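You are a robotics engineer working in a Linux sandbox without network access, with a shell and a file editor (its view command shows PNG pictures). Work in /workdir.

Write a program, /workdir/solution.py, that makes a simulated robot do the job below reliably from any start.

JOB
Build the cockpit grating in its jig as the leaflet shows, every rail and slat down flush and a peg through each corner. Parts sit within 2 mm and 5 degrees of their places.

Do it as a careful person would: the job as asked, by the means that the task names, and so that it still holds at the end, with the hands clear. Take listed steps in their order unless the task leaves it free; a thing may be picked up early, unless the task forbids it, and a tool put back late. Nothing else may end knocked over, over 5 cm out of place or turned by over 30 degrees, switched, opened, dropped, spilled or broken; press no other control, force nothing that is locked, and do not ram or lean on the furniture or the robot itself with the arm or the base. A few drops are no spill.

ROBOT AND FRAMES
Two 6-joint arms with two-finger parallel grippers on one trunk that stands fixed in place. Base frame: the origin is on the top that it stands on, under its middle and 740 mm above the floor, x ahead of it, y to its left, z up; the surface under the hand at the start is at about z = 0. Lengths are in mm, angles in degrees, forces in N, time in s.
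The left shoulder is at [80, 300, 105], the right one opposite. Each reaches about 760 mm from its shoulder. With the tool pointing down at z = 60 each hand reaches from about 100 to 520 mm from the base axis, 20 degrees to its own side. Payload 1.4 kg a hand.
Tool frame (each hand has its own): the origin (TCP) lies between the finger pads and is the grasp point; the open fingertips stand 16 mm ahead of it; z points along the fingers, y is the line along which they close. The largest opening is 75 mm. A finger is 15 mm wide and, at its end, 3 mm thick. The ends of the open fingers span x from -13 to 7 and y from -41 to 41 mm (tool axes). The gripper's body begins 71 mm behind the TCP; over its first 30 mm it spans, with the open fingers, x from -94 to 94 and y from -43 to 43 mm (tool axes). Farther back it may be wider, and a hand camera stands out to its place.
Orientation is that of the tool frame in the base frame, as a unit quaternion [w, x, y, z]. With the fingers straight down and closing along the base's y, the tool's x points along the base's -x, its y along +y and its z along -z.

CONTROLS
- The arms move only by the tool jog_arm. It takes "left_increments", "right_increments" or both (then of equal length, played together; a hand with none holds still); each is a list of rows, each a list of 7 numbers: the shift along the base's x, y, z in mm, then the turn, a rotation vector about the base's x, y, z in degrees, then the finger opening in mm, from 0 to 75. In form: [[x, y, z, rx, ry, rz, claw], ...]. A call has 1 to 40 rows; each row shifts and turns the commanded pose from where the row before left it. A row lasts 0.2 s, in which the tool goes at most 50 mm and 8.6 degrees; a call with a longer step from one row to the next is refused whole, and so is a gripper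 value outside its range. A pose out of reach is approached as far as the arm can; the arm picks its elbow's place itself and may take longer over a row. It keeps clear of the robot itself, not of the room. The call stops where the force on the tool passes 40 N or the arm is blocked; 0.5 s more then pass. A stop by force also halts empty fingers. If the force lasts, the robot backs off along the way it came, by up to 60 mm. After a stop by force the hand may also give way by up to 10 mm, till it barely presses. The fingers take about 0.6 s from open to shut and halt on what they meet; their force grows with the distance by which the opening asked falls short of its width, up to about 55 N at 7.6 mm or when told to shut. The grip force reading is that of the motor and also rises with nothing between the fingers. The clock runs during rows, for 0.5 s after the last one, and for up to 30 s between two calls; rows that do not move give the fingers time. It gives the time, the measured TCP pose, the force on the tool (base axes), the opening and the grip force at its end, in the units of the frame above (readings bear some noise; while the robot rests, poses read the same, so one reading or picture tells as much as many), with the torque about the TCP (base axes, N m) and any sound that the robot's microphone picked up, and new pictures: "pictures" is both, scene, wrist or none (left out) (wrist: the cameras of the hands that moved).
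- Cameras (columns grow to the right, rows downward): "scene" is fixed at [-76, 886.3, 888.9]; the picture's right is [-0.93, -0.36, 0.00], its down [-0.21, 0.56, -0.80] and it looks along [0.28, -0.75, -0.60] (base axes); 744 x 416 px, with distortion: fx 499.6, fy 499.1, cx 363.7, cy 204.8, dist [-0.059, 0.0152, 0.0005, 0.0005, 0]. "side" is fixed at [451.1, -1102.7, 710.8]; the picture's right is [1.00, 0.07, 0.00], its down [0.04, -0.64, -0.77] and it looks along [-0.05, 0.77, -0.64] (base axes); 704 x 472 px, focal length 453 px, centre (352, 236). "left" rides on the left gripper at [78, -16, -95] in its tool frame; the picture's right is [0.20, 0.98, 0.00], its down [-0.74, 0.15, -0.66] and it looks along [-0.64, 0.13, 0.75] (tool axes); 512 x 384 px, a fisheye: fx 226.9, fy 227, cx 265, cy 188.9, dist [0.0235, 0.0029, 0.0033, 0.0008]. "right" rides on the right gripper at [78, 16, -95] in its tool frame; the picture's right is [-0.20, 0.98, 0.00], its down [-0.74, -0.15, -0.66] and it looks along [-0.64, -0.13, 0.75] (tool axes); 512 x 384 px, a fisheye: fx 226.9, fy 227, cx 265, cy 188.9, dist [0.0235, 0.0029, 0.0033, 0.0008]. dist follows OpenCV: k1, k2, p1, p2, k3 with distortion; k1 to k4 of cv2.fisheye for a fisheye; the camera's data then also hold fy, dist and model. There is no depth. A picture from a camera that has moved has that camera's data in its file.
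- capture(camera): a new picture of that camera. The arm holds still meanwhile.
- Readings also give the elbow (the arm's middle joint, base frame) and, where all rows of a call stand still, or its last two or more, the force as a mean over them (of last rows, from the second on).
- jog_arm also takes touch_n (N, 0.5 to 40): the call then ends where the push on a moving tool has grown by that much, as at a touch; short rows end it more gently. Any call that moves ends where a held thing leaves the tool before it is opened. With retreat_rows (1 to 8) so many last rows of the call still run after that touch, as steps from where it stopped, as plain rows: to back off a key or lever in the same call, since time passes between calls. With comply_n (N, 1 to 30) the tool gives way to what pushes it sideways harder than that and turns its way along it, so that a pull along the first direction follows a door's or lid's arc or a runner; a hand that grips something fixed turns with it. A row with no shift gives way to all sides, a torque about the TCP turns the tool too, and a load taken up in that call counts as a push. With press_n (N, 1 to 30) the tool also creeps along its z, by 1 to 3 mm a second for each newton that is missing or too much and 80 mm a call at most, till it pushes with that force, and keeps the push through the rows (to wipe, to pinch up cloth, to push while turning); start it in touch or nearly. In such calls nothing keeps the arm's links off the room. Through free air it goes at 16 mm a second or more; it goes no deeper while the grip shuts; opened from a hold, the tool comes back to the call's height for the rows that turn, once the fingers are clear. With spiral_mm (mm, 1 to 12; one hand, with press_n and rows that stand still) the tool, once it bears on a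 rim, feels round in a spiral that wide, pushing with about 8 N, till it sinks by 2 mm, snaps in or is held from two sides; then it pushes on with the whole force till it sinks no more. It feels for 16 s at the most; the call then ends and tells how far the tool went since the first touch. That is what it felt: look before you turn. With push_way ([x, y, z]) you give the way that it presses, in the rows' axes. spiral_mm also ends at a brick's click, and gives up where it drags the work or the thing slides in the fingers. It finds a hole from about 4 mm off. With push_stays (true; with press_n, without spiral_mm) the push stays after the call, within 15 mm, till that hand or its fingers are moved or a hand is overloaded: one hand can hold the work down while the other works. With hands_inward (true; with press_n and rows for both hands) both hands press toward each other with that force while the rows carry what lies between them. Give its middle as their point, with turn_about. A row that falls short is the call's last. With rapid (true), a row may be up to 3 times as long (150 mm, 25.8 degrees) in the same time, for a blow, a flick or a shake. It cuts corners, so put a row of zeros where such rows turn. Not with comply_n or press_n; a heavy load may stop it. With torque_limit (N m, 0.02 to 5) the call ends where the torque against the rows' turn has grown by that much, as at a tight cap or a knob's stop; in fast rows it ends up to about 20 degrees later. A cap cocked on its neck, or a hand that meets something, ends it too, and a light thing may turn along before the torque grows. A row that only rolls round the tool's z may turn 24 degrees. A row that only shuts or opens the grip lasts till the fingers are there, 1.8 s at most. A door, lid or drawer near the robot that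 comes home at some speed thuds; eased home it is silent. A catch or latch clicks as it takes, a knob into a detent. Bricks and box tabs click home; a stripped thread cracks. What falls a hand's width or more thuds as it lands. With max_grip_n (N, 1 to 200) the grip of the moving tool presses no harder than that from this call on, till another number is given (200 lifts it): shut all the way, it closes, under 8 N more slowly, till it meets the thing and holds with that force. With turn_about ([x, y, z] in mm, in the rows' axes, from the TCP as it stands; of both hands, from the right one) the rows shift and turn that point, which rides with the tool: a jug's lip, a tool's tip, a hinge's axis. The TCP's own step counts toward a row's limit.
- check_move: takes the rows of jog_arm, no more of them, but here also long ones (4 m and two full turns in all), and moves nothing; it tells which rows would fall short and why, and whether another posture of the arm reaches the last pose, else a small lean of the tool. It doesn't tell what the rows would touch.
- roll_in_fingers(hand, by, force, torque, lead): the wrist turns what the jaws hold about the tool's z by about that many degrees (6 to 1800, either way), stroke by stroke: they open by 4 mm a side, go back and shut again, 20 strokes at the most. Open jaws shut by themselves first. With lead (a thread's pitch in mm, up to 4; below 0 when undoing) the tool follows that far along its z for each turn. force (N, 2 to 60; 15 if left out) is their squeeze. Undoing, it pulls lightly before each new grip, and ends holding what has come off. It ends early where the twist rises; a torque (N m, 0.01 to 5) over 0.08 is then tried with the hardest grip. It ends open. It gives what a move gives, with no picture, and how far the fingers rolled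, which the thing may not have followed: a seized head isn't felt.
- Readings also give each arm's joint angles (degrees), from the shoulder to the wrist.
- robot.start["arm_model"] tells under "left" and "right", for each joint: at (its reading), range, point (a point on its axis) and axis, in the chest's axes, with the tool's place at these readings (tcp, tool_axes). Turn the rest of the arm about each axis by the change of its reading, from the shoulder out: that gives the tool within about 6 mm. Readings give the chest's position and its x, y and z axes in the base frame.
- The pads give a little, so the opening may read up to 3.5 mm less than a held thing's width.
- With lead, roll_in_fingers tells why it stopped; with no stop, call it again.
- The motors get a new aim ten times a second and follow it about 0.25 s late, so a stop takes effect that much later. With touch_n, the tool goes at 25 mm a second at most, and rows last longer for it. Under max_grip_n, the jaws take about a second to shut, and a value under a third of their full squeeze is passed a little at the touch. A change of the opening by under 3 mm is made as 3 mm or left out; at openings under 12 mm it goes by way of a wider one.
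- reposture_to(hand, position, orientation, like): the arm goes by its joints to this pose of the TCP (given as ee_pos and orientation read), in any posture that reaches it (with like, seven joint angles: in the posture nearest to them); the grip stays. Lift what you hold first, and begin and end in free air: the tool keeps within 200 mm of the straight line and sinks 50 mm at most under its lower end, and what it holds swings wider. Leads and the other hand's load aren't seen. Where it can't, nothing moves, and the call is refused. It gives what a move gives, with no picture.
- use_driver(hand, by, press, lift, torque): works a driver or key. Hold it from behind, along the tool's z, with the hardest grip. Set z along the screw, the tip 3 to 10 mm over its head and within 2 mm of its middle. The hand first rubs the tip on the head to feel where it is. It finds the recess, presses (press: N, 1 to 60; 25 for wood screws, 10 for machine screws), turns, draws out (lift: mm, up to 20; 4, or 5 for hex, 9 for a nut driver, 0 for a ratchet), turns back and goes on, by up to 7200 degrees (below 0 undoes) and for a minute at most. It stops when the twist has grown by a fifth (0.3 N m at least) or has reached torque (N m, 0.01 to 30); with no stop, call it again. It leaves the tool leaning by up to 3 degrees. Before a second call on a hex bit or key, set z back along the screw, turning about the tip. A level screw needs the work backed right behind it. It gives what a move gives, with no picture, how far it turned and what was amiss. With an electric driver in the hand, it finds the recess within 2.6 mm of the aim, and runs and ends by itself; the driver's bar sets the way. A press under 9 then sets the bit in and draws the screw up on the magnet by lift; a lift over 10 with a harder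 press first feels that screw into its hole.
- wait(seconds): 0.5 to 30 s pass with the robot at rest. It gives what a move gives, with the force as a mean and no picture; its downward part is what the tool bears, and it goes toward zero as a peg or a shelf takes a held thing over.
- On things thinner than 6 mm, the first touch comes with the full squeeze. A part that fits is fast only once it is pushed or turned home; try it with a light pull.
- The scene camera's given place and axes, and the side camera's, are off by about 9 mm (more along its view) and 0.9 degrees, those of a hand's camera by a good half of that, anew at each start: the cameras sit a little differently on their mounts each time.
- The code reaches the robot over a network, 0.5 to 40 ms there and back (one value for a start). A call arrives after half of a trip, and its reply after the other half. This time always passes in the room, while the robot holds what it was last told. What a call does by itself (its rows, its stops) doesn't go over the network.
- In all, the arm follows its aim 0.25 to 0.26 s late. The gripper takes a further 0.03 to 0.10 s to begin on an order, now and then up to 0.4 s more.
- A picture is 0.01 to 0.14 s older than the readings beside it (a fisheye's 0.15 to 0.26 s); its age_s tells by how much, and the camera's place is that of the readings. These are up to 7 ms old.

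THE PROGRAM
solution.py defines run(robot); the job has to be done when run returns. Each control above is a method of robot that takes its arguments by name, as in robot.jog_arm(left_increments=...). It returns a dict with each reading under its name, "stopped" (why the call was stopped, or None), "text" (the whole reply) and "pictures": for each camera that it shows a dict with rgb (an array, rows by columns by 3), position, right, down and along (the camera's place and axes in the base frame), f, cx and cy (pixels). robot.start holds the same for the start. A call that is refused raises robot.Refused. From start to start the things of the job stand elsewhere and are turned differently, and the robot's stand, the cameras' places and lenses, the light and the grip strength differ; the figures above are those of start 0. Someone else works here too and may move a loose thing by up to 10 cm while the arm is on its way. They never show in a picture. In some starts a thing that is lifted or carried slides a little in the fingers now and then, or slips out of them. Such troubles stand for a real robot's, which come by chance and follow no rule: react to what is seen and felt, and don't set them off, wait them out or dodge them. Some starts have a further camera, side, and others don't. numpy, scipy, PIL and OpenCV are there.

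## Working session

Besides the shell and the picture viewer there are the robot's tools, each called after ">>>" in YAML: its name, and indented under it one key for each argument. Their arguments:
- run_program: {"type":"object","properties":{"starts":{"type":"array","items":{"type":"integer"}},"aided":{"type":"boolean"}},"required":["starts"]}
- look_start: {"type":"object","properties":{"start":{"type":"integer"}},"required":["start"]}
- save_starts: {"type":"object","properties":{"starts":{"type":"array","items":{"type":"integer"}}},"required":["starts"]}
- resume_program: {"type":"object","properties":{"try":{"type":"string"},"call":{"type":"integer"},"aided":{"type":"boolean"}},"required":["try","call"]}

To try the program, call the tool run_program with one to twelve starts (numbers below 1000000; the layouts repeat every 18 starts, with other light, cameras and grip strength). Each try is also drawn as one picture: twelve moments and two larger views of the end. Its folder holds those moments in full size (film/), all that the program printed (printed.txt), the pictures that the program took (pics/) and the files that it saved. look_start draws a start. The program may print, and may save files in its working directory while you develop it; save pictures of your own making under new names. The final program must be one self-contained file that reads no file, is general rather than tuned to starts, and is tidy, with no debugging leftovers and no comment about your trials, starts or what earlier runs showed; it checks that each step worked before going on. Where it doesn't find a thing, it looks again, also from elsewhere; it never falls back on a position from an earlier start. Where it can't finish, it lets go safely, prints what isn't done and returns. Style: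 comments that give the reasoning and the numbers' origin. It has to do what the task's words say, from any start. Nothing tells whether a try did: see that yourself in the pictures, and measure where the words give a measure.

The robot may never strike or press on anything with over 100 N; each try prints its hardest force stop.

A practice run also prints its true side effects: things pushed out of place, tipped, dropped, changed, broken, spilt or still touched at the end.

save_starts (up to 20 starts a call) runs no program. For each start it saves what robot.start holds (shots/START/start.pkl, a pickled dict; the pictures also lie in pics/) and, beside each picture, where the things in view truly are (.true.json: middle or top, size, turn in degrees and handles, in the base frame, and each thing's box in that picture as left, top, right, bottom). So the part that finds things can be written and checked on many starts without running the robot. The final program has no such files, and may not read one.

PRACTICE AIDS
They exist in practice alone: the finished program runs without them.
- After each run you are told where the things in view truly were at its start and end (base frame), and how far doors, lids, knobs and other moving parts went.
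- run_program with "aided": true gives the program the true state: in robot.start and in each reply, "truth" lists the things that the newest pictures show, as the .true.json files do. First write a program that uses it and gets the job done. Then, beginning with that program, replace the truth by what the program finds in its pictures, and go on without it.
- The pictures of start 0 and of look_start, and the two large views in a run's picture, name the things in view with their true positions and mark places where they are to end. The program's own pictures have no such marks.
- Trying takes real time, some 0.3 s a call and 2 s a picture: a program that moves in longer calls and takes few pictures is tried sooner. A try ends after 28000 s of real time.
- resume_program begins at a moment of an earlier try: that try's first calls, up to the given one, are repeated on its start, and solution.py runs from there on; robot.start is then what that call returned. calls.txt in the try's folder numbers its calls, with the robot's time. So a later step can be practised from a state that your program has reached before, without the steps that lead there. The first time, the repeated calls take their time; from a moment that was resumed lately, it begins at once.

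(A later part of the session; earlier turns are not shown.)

```bash
cd /workdir; wc -l src/*.py dev/*.py; ls runs | tail -20
```

```text
   236 src/10_frames.py
   244 src/20_shapes.py
   330 src/30_vision.py
   152 src/40_scene.py
   270 src/45_search.py
   159 src/50_arm.py
   139 src/55_room.py
   242 src/60_plan.py
    67 src/65_fitting.py
   378 src/70_job.py
    26 dev/base0.py
     6 dev/build.py
    22 dev/col.py
    12 dev/h.py
    54 dev/kin.py
    30 dev/layouts.py
    11 dev/lib.py
   113 dev/mock.py
    13 dev/mont.py
    37 dev/plib.py
    21 dev/s.py
    40 dev/t1.py
    17 dev/t10.py
    11 dev/t11.py
     9 dev/t12.py
     9 dev/t13.py
    10 dev/t14.py
    34 dev/t15.py
    15 dev/t16.py
     7 dev/t17.py
    26 dev/t18.py
    11 dev/t19.py
    13 dev/t2.py
     8 dev/t20.py
    18 dev/t3.py
    48 dev/t4.py
    33 dev/t5.py
    16 dev/t6.py
    38 dev/t7.py
    15 dev/t8.py
    19 dev/t9.py
   108 dev/trace.py
     8 dev/up.py
    28 dev/vis0.py
   200 dev/vis1.py
    15 dev/w.py
    24 dev/x1.py
    15 dev/x2.py
    13 dev/x3.py
    12 dev/x4.py
    14 dev/x5.py
    13 dev/x6.py
    19 dev/x7.py
    16 dev/x8.py
    35 dev/x9.py
   183 dev/x_base.py
    36 dev/y1.py
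     5 dev/z.py
  3703 total
023_start12
023_start13
023_start14
023_start15
023_start16
023_start17
023_start2
023_start4
023_start9
024_start0
024_start1
024_start12
025_start12
026_start12
027_start10
027_start2
027_start3
027_start4
027_start5
027_start6
```

```bash
cd /workdir; cat src/10_frames.py src/20_shapes.py
```

```text
"""Build the cockpit grating in its jig.

The leaflet's order is kept: two long rails, two short rails, four corner pegs,
three long bearers, five cross slats.

Lengths are in mm, angles in radians unless multiplied by DEG. A pose is a 4x4
matrix; a twist is (rotation vector, shift) about a stated centre. Most helpers
also take whole stacks of poses, with NaN for what is out of reach.
"""
import collections
import functools
import itertools
import re

import cv2
import numpy as np
from numpy.lib.stride_tricks import sliding_window_view
from scipy.linalg import block_diag
from scipy.ndimage import gaussian_filter1d

DEG = np.pi / 180
HANDS = ("left", "right")


# ---------------------------------------------------------------- frames

def rot_axis(axis, angle):
    i, j = (axis + 1) % 3, (axis + 2) % 3
    R = np.zeros(np.shape(angle) + (3, 3))
    R[..., axis, axis] = 1
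    R[..., i, i] = R[..., j, j] = np.cos(angle)
    R[..., j, i] = np.sin(angle)
    R[..., i, j] = -R[..., j, i]
    return R


rot_x, rot_y, rot_z = (functools.partial(rot_axis, axis) for axis in range(3))


def rot_about(vector):
    return cv2.Rodrigues(np.array(vector, float))[0]


def rot_vector(R):
    w = np.array([R[2, 1] - R[1, 2], R[0, 2] - R[2, 0], R[1, 0] - R[0, 1]]) / 2
    s, c = np.linalg.norm(w), (np.trace(R) - 1) / 2
    if s < 1e-4:
        return w if c > 0 else cv2.Rodrigues(np.ascontiguousarray(R))[0].ravel()
    return w * np.arctan2(s, c) / s


def pose(R=np.eye(3), p=(0, 0, 0)):
    T = np.zeros(np.broadcast_shapes(R.shape[:-2], np.shape(p)[:-1]) + (4, 4))
    T[..., :3, :3], T[..., :3, 3], T[..., 3, 3] = R, p, 1
    return T


def shift(x=0.0, y=0.0, z=0.0):
    return pose(p=np.stack(np.broadcast_arrays(x, y, z), -1))


def inverse(T):
    R = np.swapaxes(T[..., :3, :3], -1, -2)
    return pose(R, -(R @ T[..., :3, 3:])[..., 0])


def apply(T, points):
    turned = points @ np.swapaxes(T[..., :3, :3], -1, -2)
    return turned + (T[..., :3, 3] if np.ndim(points) == 1 else T[..., None, :3, 3])


def unit(v):
    return v / (np.linalg.norm(v, axis=-1, keepdims=True) + 1e-12)


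def heading(T):
    return np.arctan2(T[1, 0], T[0, 0])


def motion(twist, centre):
    """The rigid motion that a twist about this centre stands for."""
    R = rot_about(twist[:3])
    return pose(R, centre - R @ centre + twist[3:])


def twist_between(T0, T1, centre):
    E = T1 @ inverse(T0)
    return np.r_[rot_vector(E[:3, :3]), apply(E, centre) - centre]


def blend(T0, T1, share):
    """A pose on the straight way from T0 to T1."""
    return motion(twist_between(T0, T1, T0[:3, 3]) * share, T0[:3, 3]) @ T0


def spread(turn, move):
    """Six standard deviations of a twist from degrees and millimetres."""
    return np.r_[np.broadcast_to(turn, 3) * DEG, np.broadcast_to(move, 3)]


# ---------------------------------------------------------------- the arms' build
# Link sizes are those of robot.start["arm_model"]. Joints here are: base turn,
# shoulder, elbow, wrist pitch, wrist lean, roll; all zero with the upper arm
# upright and the tool pointing down.

DOWN = np.diag([-1.0, 1.0, -1.0])
ARM_BASE = {"left": np.array([60.0, 300, 105]), "right": np.array([60.0, -300, 105])}
READ_SIGN = {"left": np.array([-1, 1, 1, 1, 1, 1]), "right": np.array([1, 1, 1, 1, -1, -1])}
SHOULDER, UPPER_ARM, FOREARM, WRIST = 20.0, 264.0, (245.0, 60.0), 74.05
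TOOL = pose(DOWN, (-44.0, 0, -166.25))
# The elbow is straight at -76 degrees; close to that the arm's joints no longer follow from the tool's pose.
JOINT_MIN = np.array([-148, -88, -63, -178, -88, -118]) * DEG
JOINT_MAX = np.array([148, 118, 85, -2, 88, 118]) * DEG


def links(hand, q):
    """The frames of the six links and of the tool."""
    q = np.moveaxis(q, -1, 0)
    steps = (pose(rot_z(q[0]), ARM_BASE[hand]), pose(rot_y(q[1]), (SHOULDER, 0, 0)),
             pose(rot_y(q[2]), (0, 0, UPPER_ARM)), pose(rot_y(q[3]), (FOREARM[0], 0, FOREARM[1])),
             pose(rot_x(q[4]), (0, 0, -WRIST)), pose(rot_z(q[5])), TOOL)
    return list(itertools.accumulate(steps, np.matmul))


def forward(hand, q):
    return links(hand, q)[-1]


def solve_joints(hand, T):
    """Joint angles for a tool pose, with the elbow up."""
    flange = T @ inverse(TOOL)
    wx, wy, wz = np.moveaxis(flange[..., :3, 3] - ARM_BASE[hand], -1, 0)
    turn = np.arctan2(wy, wx)
    M = rot_z(-turn) @ flange[..., :3, :3]
    pitch = np.arctan2(M[..., 0, 2], M[..., 2, 2])
    x = np.hypot(wx, wy) - SHOULDER + WRIST * np.sin(pitch)
    z = wz + WRIST * np.cos(pitch)
    fore = np.hypot(*FOREARM)
    c = (x * x + z * z - UPPER_ARM ** 2 - fore ** 2) / (2 * UPPER_ARM * fore)
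    bend = np.arccos(np.where(np.abs(c) < 1, c, np.nan))
    shoulder = np.arctan2(x, z) - np.arctan2(fore * np.sin(bend), UPPER_ARM + fore * c)
    elbow = bend - np.arctan2(*FOREARM)
    return np.stack([turn, shoulder, elbow, pitch - shoulder - elbow,
                     -np.arcsin(np.clip(M[..., 1, 2], -1, 1)), np.arctan2(M[..., 1, 0], M[..., 1, 1])], -1)


def joint_room(q):
    """How far the joint nearest to a limit is from it."""
    return np.nan_to_num(np.minimum(q - JOINT_MIN, JOINT_MAX - q).min(-1), nan=-1.0)


def read_pose(reply, hand):
    w, *v = unit(np.array(reply[hand + "_orientation"], float))
    return pose(rot_about(unit(np.array(v)) * 2 * np.arctan2(np.linalg.norm(v), w)),
                reply[hand + "_ee_pos"])


def read_joints(reply, hand):
    """Joint readings are rounded to 0.1 degree, so they are refined by the finer position reading."""
    q = (np.delete(reply[hand + "_joint angles"], 2) - [0, 0, 90, 90, 90, 0]) * READ_SIGN[hand] * DEG
    T = forward(hand, q)
    J = np.array([twist_between(T, forward(hand, q + 1e-4 * e), T[:3, 3]) for e in np.eye(6)]).T / 1e-4
    weight = 1 / spread(0.06, 0.1) ** 2
    miss = twist_between(T, read_pose(reply, hand), T[:3, 3])
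    return q + np.linalg.solve((J.T * weight) @ J + np.eye(6) / (0.04 * DEG) ** 2, J.T @ (weight * miss))


def nominal_mount(hand):
    """The hand camera in the tool frame, as the task gives it."""
    s = 1 if hand == "right" else -1
    u, _, v = np.linalg.svd([[-0.203 * s, -0.738, -0.643], [0.979, -0.153 * s, -0.133 * s], [0, -0.657, 0.754]])
    return pose(u @ v, (78, 16 * s, -94.4))


class Calibration:
    """Where an arm's tool and camera truly are, given its joint readings.

    The unknowns are joint offsets, the base's tilt and shift, the camera's mount,
    the joints' sag under gravity and their backlash. They differ at each start
    and are learnt from the pictures. USUAL is what this kind of arm measures on
    average (sag in degrees a N m), and SPREAD how far one may be from that.
    """
    OFFSET, TILT, SHIFT, MOUNT, SAG, BACKLASH = (slice(0, 6), slice(6, 8), slice(8, 11), slice(11, 17),
                                                 slice(17, 21), slice(21, 27))
    SPREAD = np.r_[np.array([1.5, 1.5, 1.5, 3, 2, 2]) * DEG, [0.7 * DEG] * 2, [12] * 3, spread(0.6, 6),
                   np.array([0.05, 0.1, 0.4, 0.4]) * DEG, [0.06 * DEG] * 6]
    USUAL = np.r_[np.zeros(17), 0.04, -0.05, 0.75, 0.75, -0.16, [-0.06] * 5] * DEG
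    # Rough masses (kg) and centres of the links after the base, and each one's joint axis.
    MASSES = ((1.5, (0, 0, 130), 1), (1.0, (122, 0, 54), 1), (0.5, (0, 0, -57), 1), (1.1, (0, 0, -55), 0))
    MEAN_TORQUE = np.array([8.0, 5.0, 0, 0])

    def __init__(self, hand):
        self.hand = hand
        self.values = self.USUAL.copy()
        self.nominal = nominal_mount(hand)

    def gravity_torque(self, q):
        frames = links(self.hand, q)[1:5]
        torque, mass, moment = [], 0, 0
        for T, (m, centre, axis) in zip(frames[::-1], self.MASSES[::-1]):
            mass, moment = mass + m, moment + m * apply(T, centre)
            lever = moment - mass * T[..., :3, 3]
            torque.insert(0, 9.81e-3 * (lever[..., 0] * T[..., 1, axis] - lever[..., 1] * T[..., 0, axis]))
        return np.stack(torque, -1) - self.MEAN_TORQUE

    def base(self, v):
        return motion(np.r_[v[self.TILT], 0, v[self.SHIFT]], ARM_BASE[self.hand])

    def joint_error(self, q, way, v):
        error = np.zeros(np.shape(q)) + v[self.OFFSET] + v[self.BACKLASH] * way
        error[..., 1:5] += v[self.SAG] * self.gravity_torque(q)
        return error

    def tool(self, q, way=0.0, values=None):
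        """`way` is the sense, -1 to 1, in which each joint moved last."""
        v = self.values if values is None else values
        return self.base(v) @ forward(self.hand, q + self.joint_error(q, way, v))

    def mount(self, values=None):
        v = self.values if values is None else values
        return motion(v[self.MOUNT], self.nominal[:3, 3]) @ self.nominal

    def camera(self, q, way, values=None):
        return self.tool(q, way, values) @ self.mount(values)

    def camera_slopes(self, q, way):
        """How the camera's twist changes with each unknown."""
        T = self.camera(q, way)
        steps = self.SPREAD * 1e-3
        return np.array([twist_between(T, self.camera(q, way, self.values + step), T[:3, 3])
                         for step in np.diag(steps)]).T / steps

    def joints(self, T, way=0.0):
        """The readings at which the tool truly is at T."""
        q = solve_joints(self.hand, inverse(self.base(self.values)) @ T)
        return q - self.joint_error(q, way, self.values)
# ---------------------------------------------------------------- the things' shapes
# The parts' outer sizes are the kit's; notches, holes and the jig were measured in
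# close pictures. A bar lies along its x with its underside at z = 0.

LONG_RAIL, SHORT_RAIL, PEG, BEARER, SLAT = "long rail", "short rail", "corner peg", "long bearer", "cross slat"
JIG, RACK, LEAFLET = "jig", "peg rack", "leaflet"
BARS = (LONG_RAIL, SHORT_RAIL, BEARER, SLAT)
PITCH = 42.0
BOARD_TOP, STOP_TOP, BAR_HEIGHT = 12.2, 18.6, 20.0
PEG_RADIUS, PEG_LENGTH = 5.85, 34.0
BEVEL = 0.7
RACK_HOLES, RACK_FLOOR = (-67.5, -22.5, 22.5, 67.5), 6.0
LEAFLET_LEAN = pose(rot_y(28 * DEG))
KIT = {LONG_RAIL: 2, SHORT_RAIL: 2, PEG: 4, BEARER: 3, SLAT: 5, RACK: 1, LEAFLET: 1}

BENCH, TEAK, BOARD, RED, PALE, STEEL, PAPER = range(7)
# Each material's colour on a face that looks up, and the shade of that face, of the
# four upright ones and of a bore's wall.
TOP_COLOURS = np.array([[105, 120, 145], [152, 104, 74], [182, 156, 124], [156, 100, 92], [200, 178, 145],
                        [95, 90, 85], [175, 172, 168]], float)
SHADES = np.array([1, 0.47, 0.47, 0.47, 0.47, 0.33])
PALETTE = (TOP_COLOURS[:, None] * SHADES[:, None]).reshape(-1, 3)


class Blocks:
    """A shape made of boxes (x0, x1, y0, y1, z0, z1, material), with bores and screw heads."""

    def __init__(self, boxes, bores=(), screws=()):
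        boxes = np.array(boxes, float)
        self.los = np.minimum(boxes[:, 0:6:2], boxes[:, 1:6:2])
        self.his = np.maximum(boxes[:, 0:6:2], boxes[:, 1:6:2])
        self.lo, self.hi = self.los.min(0), self.his.max(0)
        self.materials = boxes[:, 6].astype(int)
        self.bores, self.screws = bores, screws
        rows = list(self.straight_edges())
        for x, y, radius, _, top in (*bores, *screws):
            for a in np.linspace(0, 2 * np.pi, 14 if radius > 5 else 6, endpoint=False):
                out = np.array([np.cos(a), np.sin(a), 0])
                rows.append(np.r_[[x, y, top] + radius * out, -out[1], out[0], 0, 0, 0, 1, 0, 0, 0, 1])
        rows = np.array(rows)
        self.points, self.tangents, self.faces = rows[:, :3], rows[:, 3:6], rows[:, 6:12].reshape(-1, 2, 3)
        self.convex = rows[:, 12] > 0

    def straight_edges(self):
        """Points on the union's edges: where one or three of four neighbouring cells are solid."""
        grid = [np.unique(np.r_[self.los[:, a], self.his[:, a]].round(4)) for a in range(3)]
        cells = np.stack(np.meshgrid(*[(g[1:] + g[:-1]) / 2 for g in grid], indexing="ij"), -1)[..., None, :]
        solid = np.pad(((cells > self.los) & (cells < self.his)).all(-1).any(-1), 1)
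        e = np.eye(3)
        for a, b, c in ((0, 1, 2), (1, 2, 0), (2, 0, 1)):
            for j, k in itertools.product(range(len(grid[b])), range(len(grid[c]))):
                around = solid.transpose(a, b, c)[1:-1, j:j + 2, k:k + 2].reshape(-1, 4)
                count = around.sum(1)
                code = np.where(count == 1, around.argmax(1), np.where(count == 3, 4 + around.argmin(1), -1))
                cuts = np.r_[0, np.flatnonzero(np.diff(code)) + 1, len(code)]
                for first, last in zip(cuts, cuts[1:]):
                    if code[first] < 0:
                        continue
                    convex, corner = code[first] < 4, code[first] % 4
                    normals = np.r_[e[b] * (1 - corner // 2 * 2), e[c] * (1 - corner % 2 * 2)] * (1 if convex else -1)
                    start, length = grid[a][first], grid[a][last] - grid[a][first]
                    n, clear = max(1, round(length / (6 if length > 100 else 3.5))), min(1.2, length / 4)
                    for u in start + clear + (np.arange(n) + 0.5) * (length - 2 * clear) / n:
                        yield np.r_[e[a] * u + e[b] * grid[b][j] + e[c] * grid[c][k], e[a], normals, convex]

    def edges(self, eye):
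        """Edge points that face the eye, their tangents, and how far the bevel sets their outline back."""
        sight = unit(eye - self.points)
        facing = np.einsum("nfi,ni->nf", self.faces, sight)
        seen = np.where(self.convex, (facing > 0).any(1), (facing > 0).all(1))
        across = unit(np.cross(sight, self.tangents))
        reach = np.einsum("nfi,ni->nf", self.faces, across)
        outline = self.convex & (reach.prod(1) > 0)
        setback = -BEVEL * (outline * np.sign(reach[:, 0]) * np.abs(reach).min(1))[:, None] * across
        return self.points[seen], self.tangents[seen], setback[seen]

    def cast(self, eye, rays):
        """The rays that hit: their index, distance, the face's normal and its material."""
        slope = 1 / np.where(np.abs(rays) < 1e-9, 1e-9, rays)
        a, b = (self.lo - eye) * slope, (self.hi - eye) * slope
        hit = np.flatnonzero(np.maximum(np.minimum(a, b).max(1), 0) < np.maximum(a, b).min(1))
        a, b = (self.los - eye) * slope[hit, None], (self.his - eye) * slope[hit, None]
        near = np.minimum(a, b)
        depth = near.max(2)
        depth[(depth > np.maximum(a, b).min(2)) | (depth < 0)] = np.inf
        row = np.flatnonzero(np.isfinite(depth).any(1))
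        box = depth[row].argmin(1)
        hit, depth, axis = hit[row], depth[row, box], near[row, box].argmax(1)
        rays, material = rays[hit], self.materials[box]
        normal = -np.eye(3)[axis] * np.sign(rays)
        at, keep = eye + rays * depth[:, None], np.ones(len(hit), bool)
        for x, y, radius, bottom, top in self.bores:
            inside = (axis == 2) & (np.hypot(at[:, 0] - x, at[:, 1] - y) < radius)
            normal[inside] = 0
            out = at[inside] + rays[inside] * (top - bottom) / np.abs(rays[inside, 2:])
            keep[inside] = np.hypot(out[:, 0] - x, out[:, 1] - y) > radius
        for x, y, radius, _, _ in self.screws:
            material[(axis == 2) & (np.hypot(at[:, 0] - x, at[:, 1] - y) < radius)] = STEEL
        return hit[keep], depth[keep], normal[keep], material[keep]

    def distance(self, points):
        """Signed distance of points from the shape."""
        out = np.maximum(self.los - points[:, None], points[:, None] - self.his)
        return (np.linalg.norm(np.maximum(out, 0), axis=2) + np.minimum(out.max(2), 0)).min(1)

    def skin(self):
        """Points that stand for the shape in tests for room."""
        return self.points[self.convex][::3]


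class Dowel:
    """A peg, along z from its foot."""
    lo = np.array([-PEG_RADIUS, -PEG_RADIUS, 0])
    hi = np.array([PEG_RADIUS, PEG_RADIUS, PEG_LENGTH])

    @staticmethod
    def ring(angles):
        return np.stack([np.cos(angles), np.sin(angles), 0 * angles], 1)

    def edges(self, eye):
        toward = np.arctan2(eye[1], eye[0])
        half = np.arccos(min(1, PEG_RADIUS / (np.hypot(eye[0], eye[1]) + 1e-6)))
        angles = np.arange(16) * np.pi / 8
        out, along = self.ring(toward + angles), self.ring(toward + angles + np.pi / 2)
        points, tangents, setback = [], [], []
        for z, sense in ((0, -1), (PEG_LENGTH, 1)):
            rim = out * PEG_RADIUS + [0, 0, z]
            across = unit(np.cross(eye - rim, along))
            a, b = (across * out).sum(1), across[:, 2] * sense
            seen = (np.cos(angles) > np.cos(half)) | ((eye[2] - z) * sense > 0)
            points.append(rim[seen])
            tangents.append(along[seen])
            setback.append((-BEVEL * ((a * b > 0) * np.sign(a) * np.minimum(abs(a), abs(b)))[:, None] * across)[seen])
        heights = np.outer(np.arange(2, PEG_LENGTH - 1, 2.0), [0, 0, 1])
        for side in self.ring(toward + np.array([-half, half])):
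            points.append(side * PEG_RADIUS + heights)
            tangents.append(0 * heights + [0, 0, 1])
            setback.append(0 * heights)
        return np.concatenate(points), np.concatenate(tangents), np.concatenate(setback)

    def cast(self, eye, rays):
        a, b = rays[:, 0] ** 2 + rays[:, 1] ** 2 + 1e-12, rays[:, :2] @ eye[:2]
        root = b * b - a * (eye[:2] @ eye[:2] - PEG_RADIUS ** 2)
        hit = np.flatnonzero(root > 0)
        rays, a, b, root = rays[hit], a[hit], b[hit], np.sqrt(root[hit])
        rise = np.where(np.abs(rays[:, 2]) < 1e-9, 1e-9, rays[:, 2])
        caps = np.sort([-eye[2] / rise, (PEG_LENGTH - eye[2]) / rise], axis=0)
        wall = (-b - root) / a
        depth = np.maximum(caps[0], wall)
        keep = (depth < np.minimum(caps[1], (root - b) / a)) & (depth > 0)
        normal = np.where((caps[0] > wall)[:, None], np.outer(-np.sign(rise), [0, 0, 1]),
                          (eye + rays * depth[:, None]) * [1, 1, 0] / PEG_RADIUS)
        return hit[keep], depth[keep], normal[keep], np.full(keep.sum(), PALE)

    def distance(self, points):
        out = np.stack([np.hypot(points[:, 0], points[:, 1]) - PEG_RADIUS,
                        np.abs(points[:, 2] - PEG_LENGTH / 2) - PEG_LENGTH / 2], 1)
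        return np.linalg.norm(np.maximum(out, 0), axis=1) + np.minimum(out.max(1), 0)

    def skin(self):
        ring = self.ring(np.arange(8) * np.pi / 4) * PEG_RADIUS
        return np.concatenate([ring + [0, 0, z] for z in np.linspace(0, PEG_LENGTH, 5)])


def teeth(half_length, notches):
    """The spans of wood that notches 20.5 mm wide leave standing along a bar."""
    ends = [-half_length, *(PITCH * (k - (notches - 1) / 2) + s * 10.25 for k in range(notches) for s in (-1, 1)),
            half_length]
    return list(zip(ends[::2], ends[1::2]))


def make_shapes():
    corners = list(itertools.product((-1, 1), repeat=2))
    jig = [(-162.2, 162.2, -120.2, 120.2, 0, BOARD_TOP, BOARD)]
    for a, b in corners:
        for x0, x1, y0, y1 in ((148.4, 160, 58, 118.4), (99.9, 148.4, 106.6, 118.4), (99.9, 113.9, 59.55, 73.5)):
            jig.append((a * x0, a * x1, b * y0, b * y1, BOARD_TOP, STOP_TOP, RED))
    # Both kinds of rail have their pockets on their +y side.
    return {
        JIG: Blocks(jig, screws=[(a * 42, b * 63, 3.55, BOARD_TOP, BOARD_TOP) for a, b in corners]),
        LONG_RAIL: Blocks([(-148, 148, -16, 16, 0, 10, TEAK), (-115.75, 115.75, -16, 3.8, 10, 20, TEAK)]
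                          + [(a, b, 3.8, 16, 10, 20, TEAK) for a, b in teeth(115.75, 5)],
                          bores=[(x, 0, 6.0, 0, 10) for x in (-132, 132)]),
        SHORT_RAIL: Blocks([(-73.8, 73.8, -16, 16, 0, 10, TEAK), (-106, 106, -16, 3.8, 10, 20, TEAK)]
                           + [(a, b, 3.8, 16, 10, 20, TEAK) for a, b in teeth(106, 3)],
                           bores=[(x, 0, 6.0, 10, 20) for x in (-90, 90)]),
        BEARER: Blocks([(-115.75, 115.75, -10, 10, 0, 10, TEAK)]
                       + [(a, b, -10, 10, 10, 20, TEAK) for a, b in teeth(128, 5)]),
        SLAT: Blocks([(-86, 86, -10, 10, 10, 20, TEAK)] + [(a, b, -10, 10, 0, 10, TEAK) for a, b in teeth(73.8, 3)]),
        PEG: Dowel(),
        RACK: Blocks([(-100, 100, -15, 15, 0, 20, PALE)], bores=[(x, 0, 6.5, 0, 20) for x in RACK_HOLES]),
        LEAFLET: Blocks([(0, 2, -210, 210, 0, 297, PAPER)]),
    }


SHAPES = make_shapes()

# A finger's cross-sections in the tool frame, from tip to root: z, x from, x to, thickness.
FINGER = np.array([[19.5, 2, 6, 2.4], [12, -7, 7, 4], [0, -19, 7, 7], [-20, -39, 7, 14], [-40, -65, 7, 25],
                   [-56, -100, 7, 31]])
# The point of a fingertip that a picture shows as its apex; y counts outward from the pad.
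FINGER_APEX = np.array([4.0, 1.2, 19.0])
# Where the shut fingers touch a flat top.
TIP = np.array([4.0, 0, 18.3])


class Thing:
    """Something on the bench, with the pose it is believed to have."""

    def __init__(self, kind, T):
        self.kind, self.shape, self.T = kind, SHAPES[kind], T
        self.box = box_corners(self.shape.lo, self.shape.hi)
        self.middle = self.box.mean(0)
        self.radius = np.linalg.norm(self.shape.hi - self.middle)
        self.seat = None

    @property
    def centre(self):
        return apply(self.T, self.middle)

    @property
    def corners(self):
        return apply(self.T, self.box)

    def distance(self, points):
        return self.shape.distance(apply(inverse(self.T), points))


def box_corners(lo, hi):
    return np.array(list(itertools.product(*zip(lo, hi))))


def resting_poses(kind):
    """The ways in which a thing can lie on level ground with its middle over the origin, upright first."""
    shape = SHAPES[kind]
    if kind == PEG:
        turns = [np.eye(3), rot_y(np.pi / 2)]
    elif kind in BARS:
        ends = (0, np.pi) if kind in (LONG_RAIL, SHORT_RAIL) else (0,)
        turns = [rot_z(end) @ rot_x(k * np.pi / 2) for k in range(4) for end in ends]
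    else:
        turns = [np.eye(3)]
    boxes = [box_corners(shape.lo, shape.hi) @ R.T for R in turns]
    return [pose(R, -np.r_[box.mean(0)[:2], box[:, 2].min()]) for R, box in zip(turns, boxes)]
```

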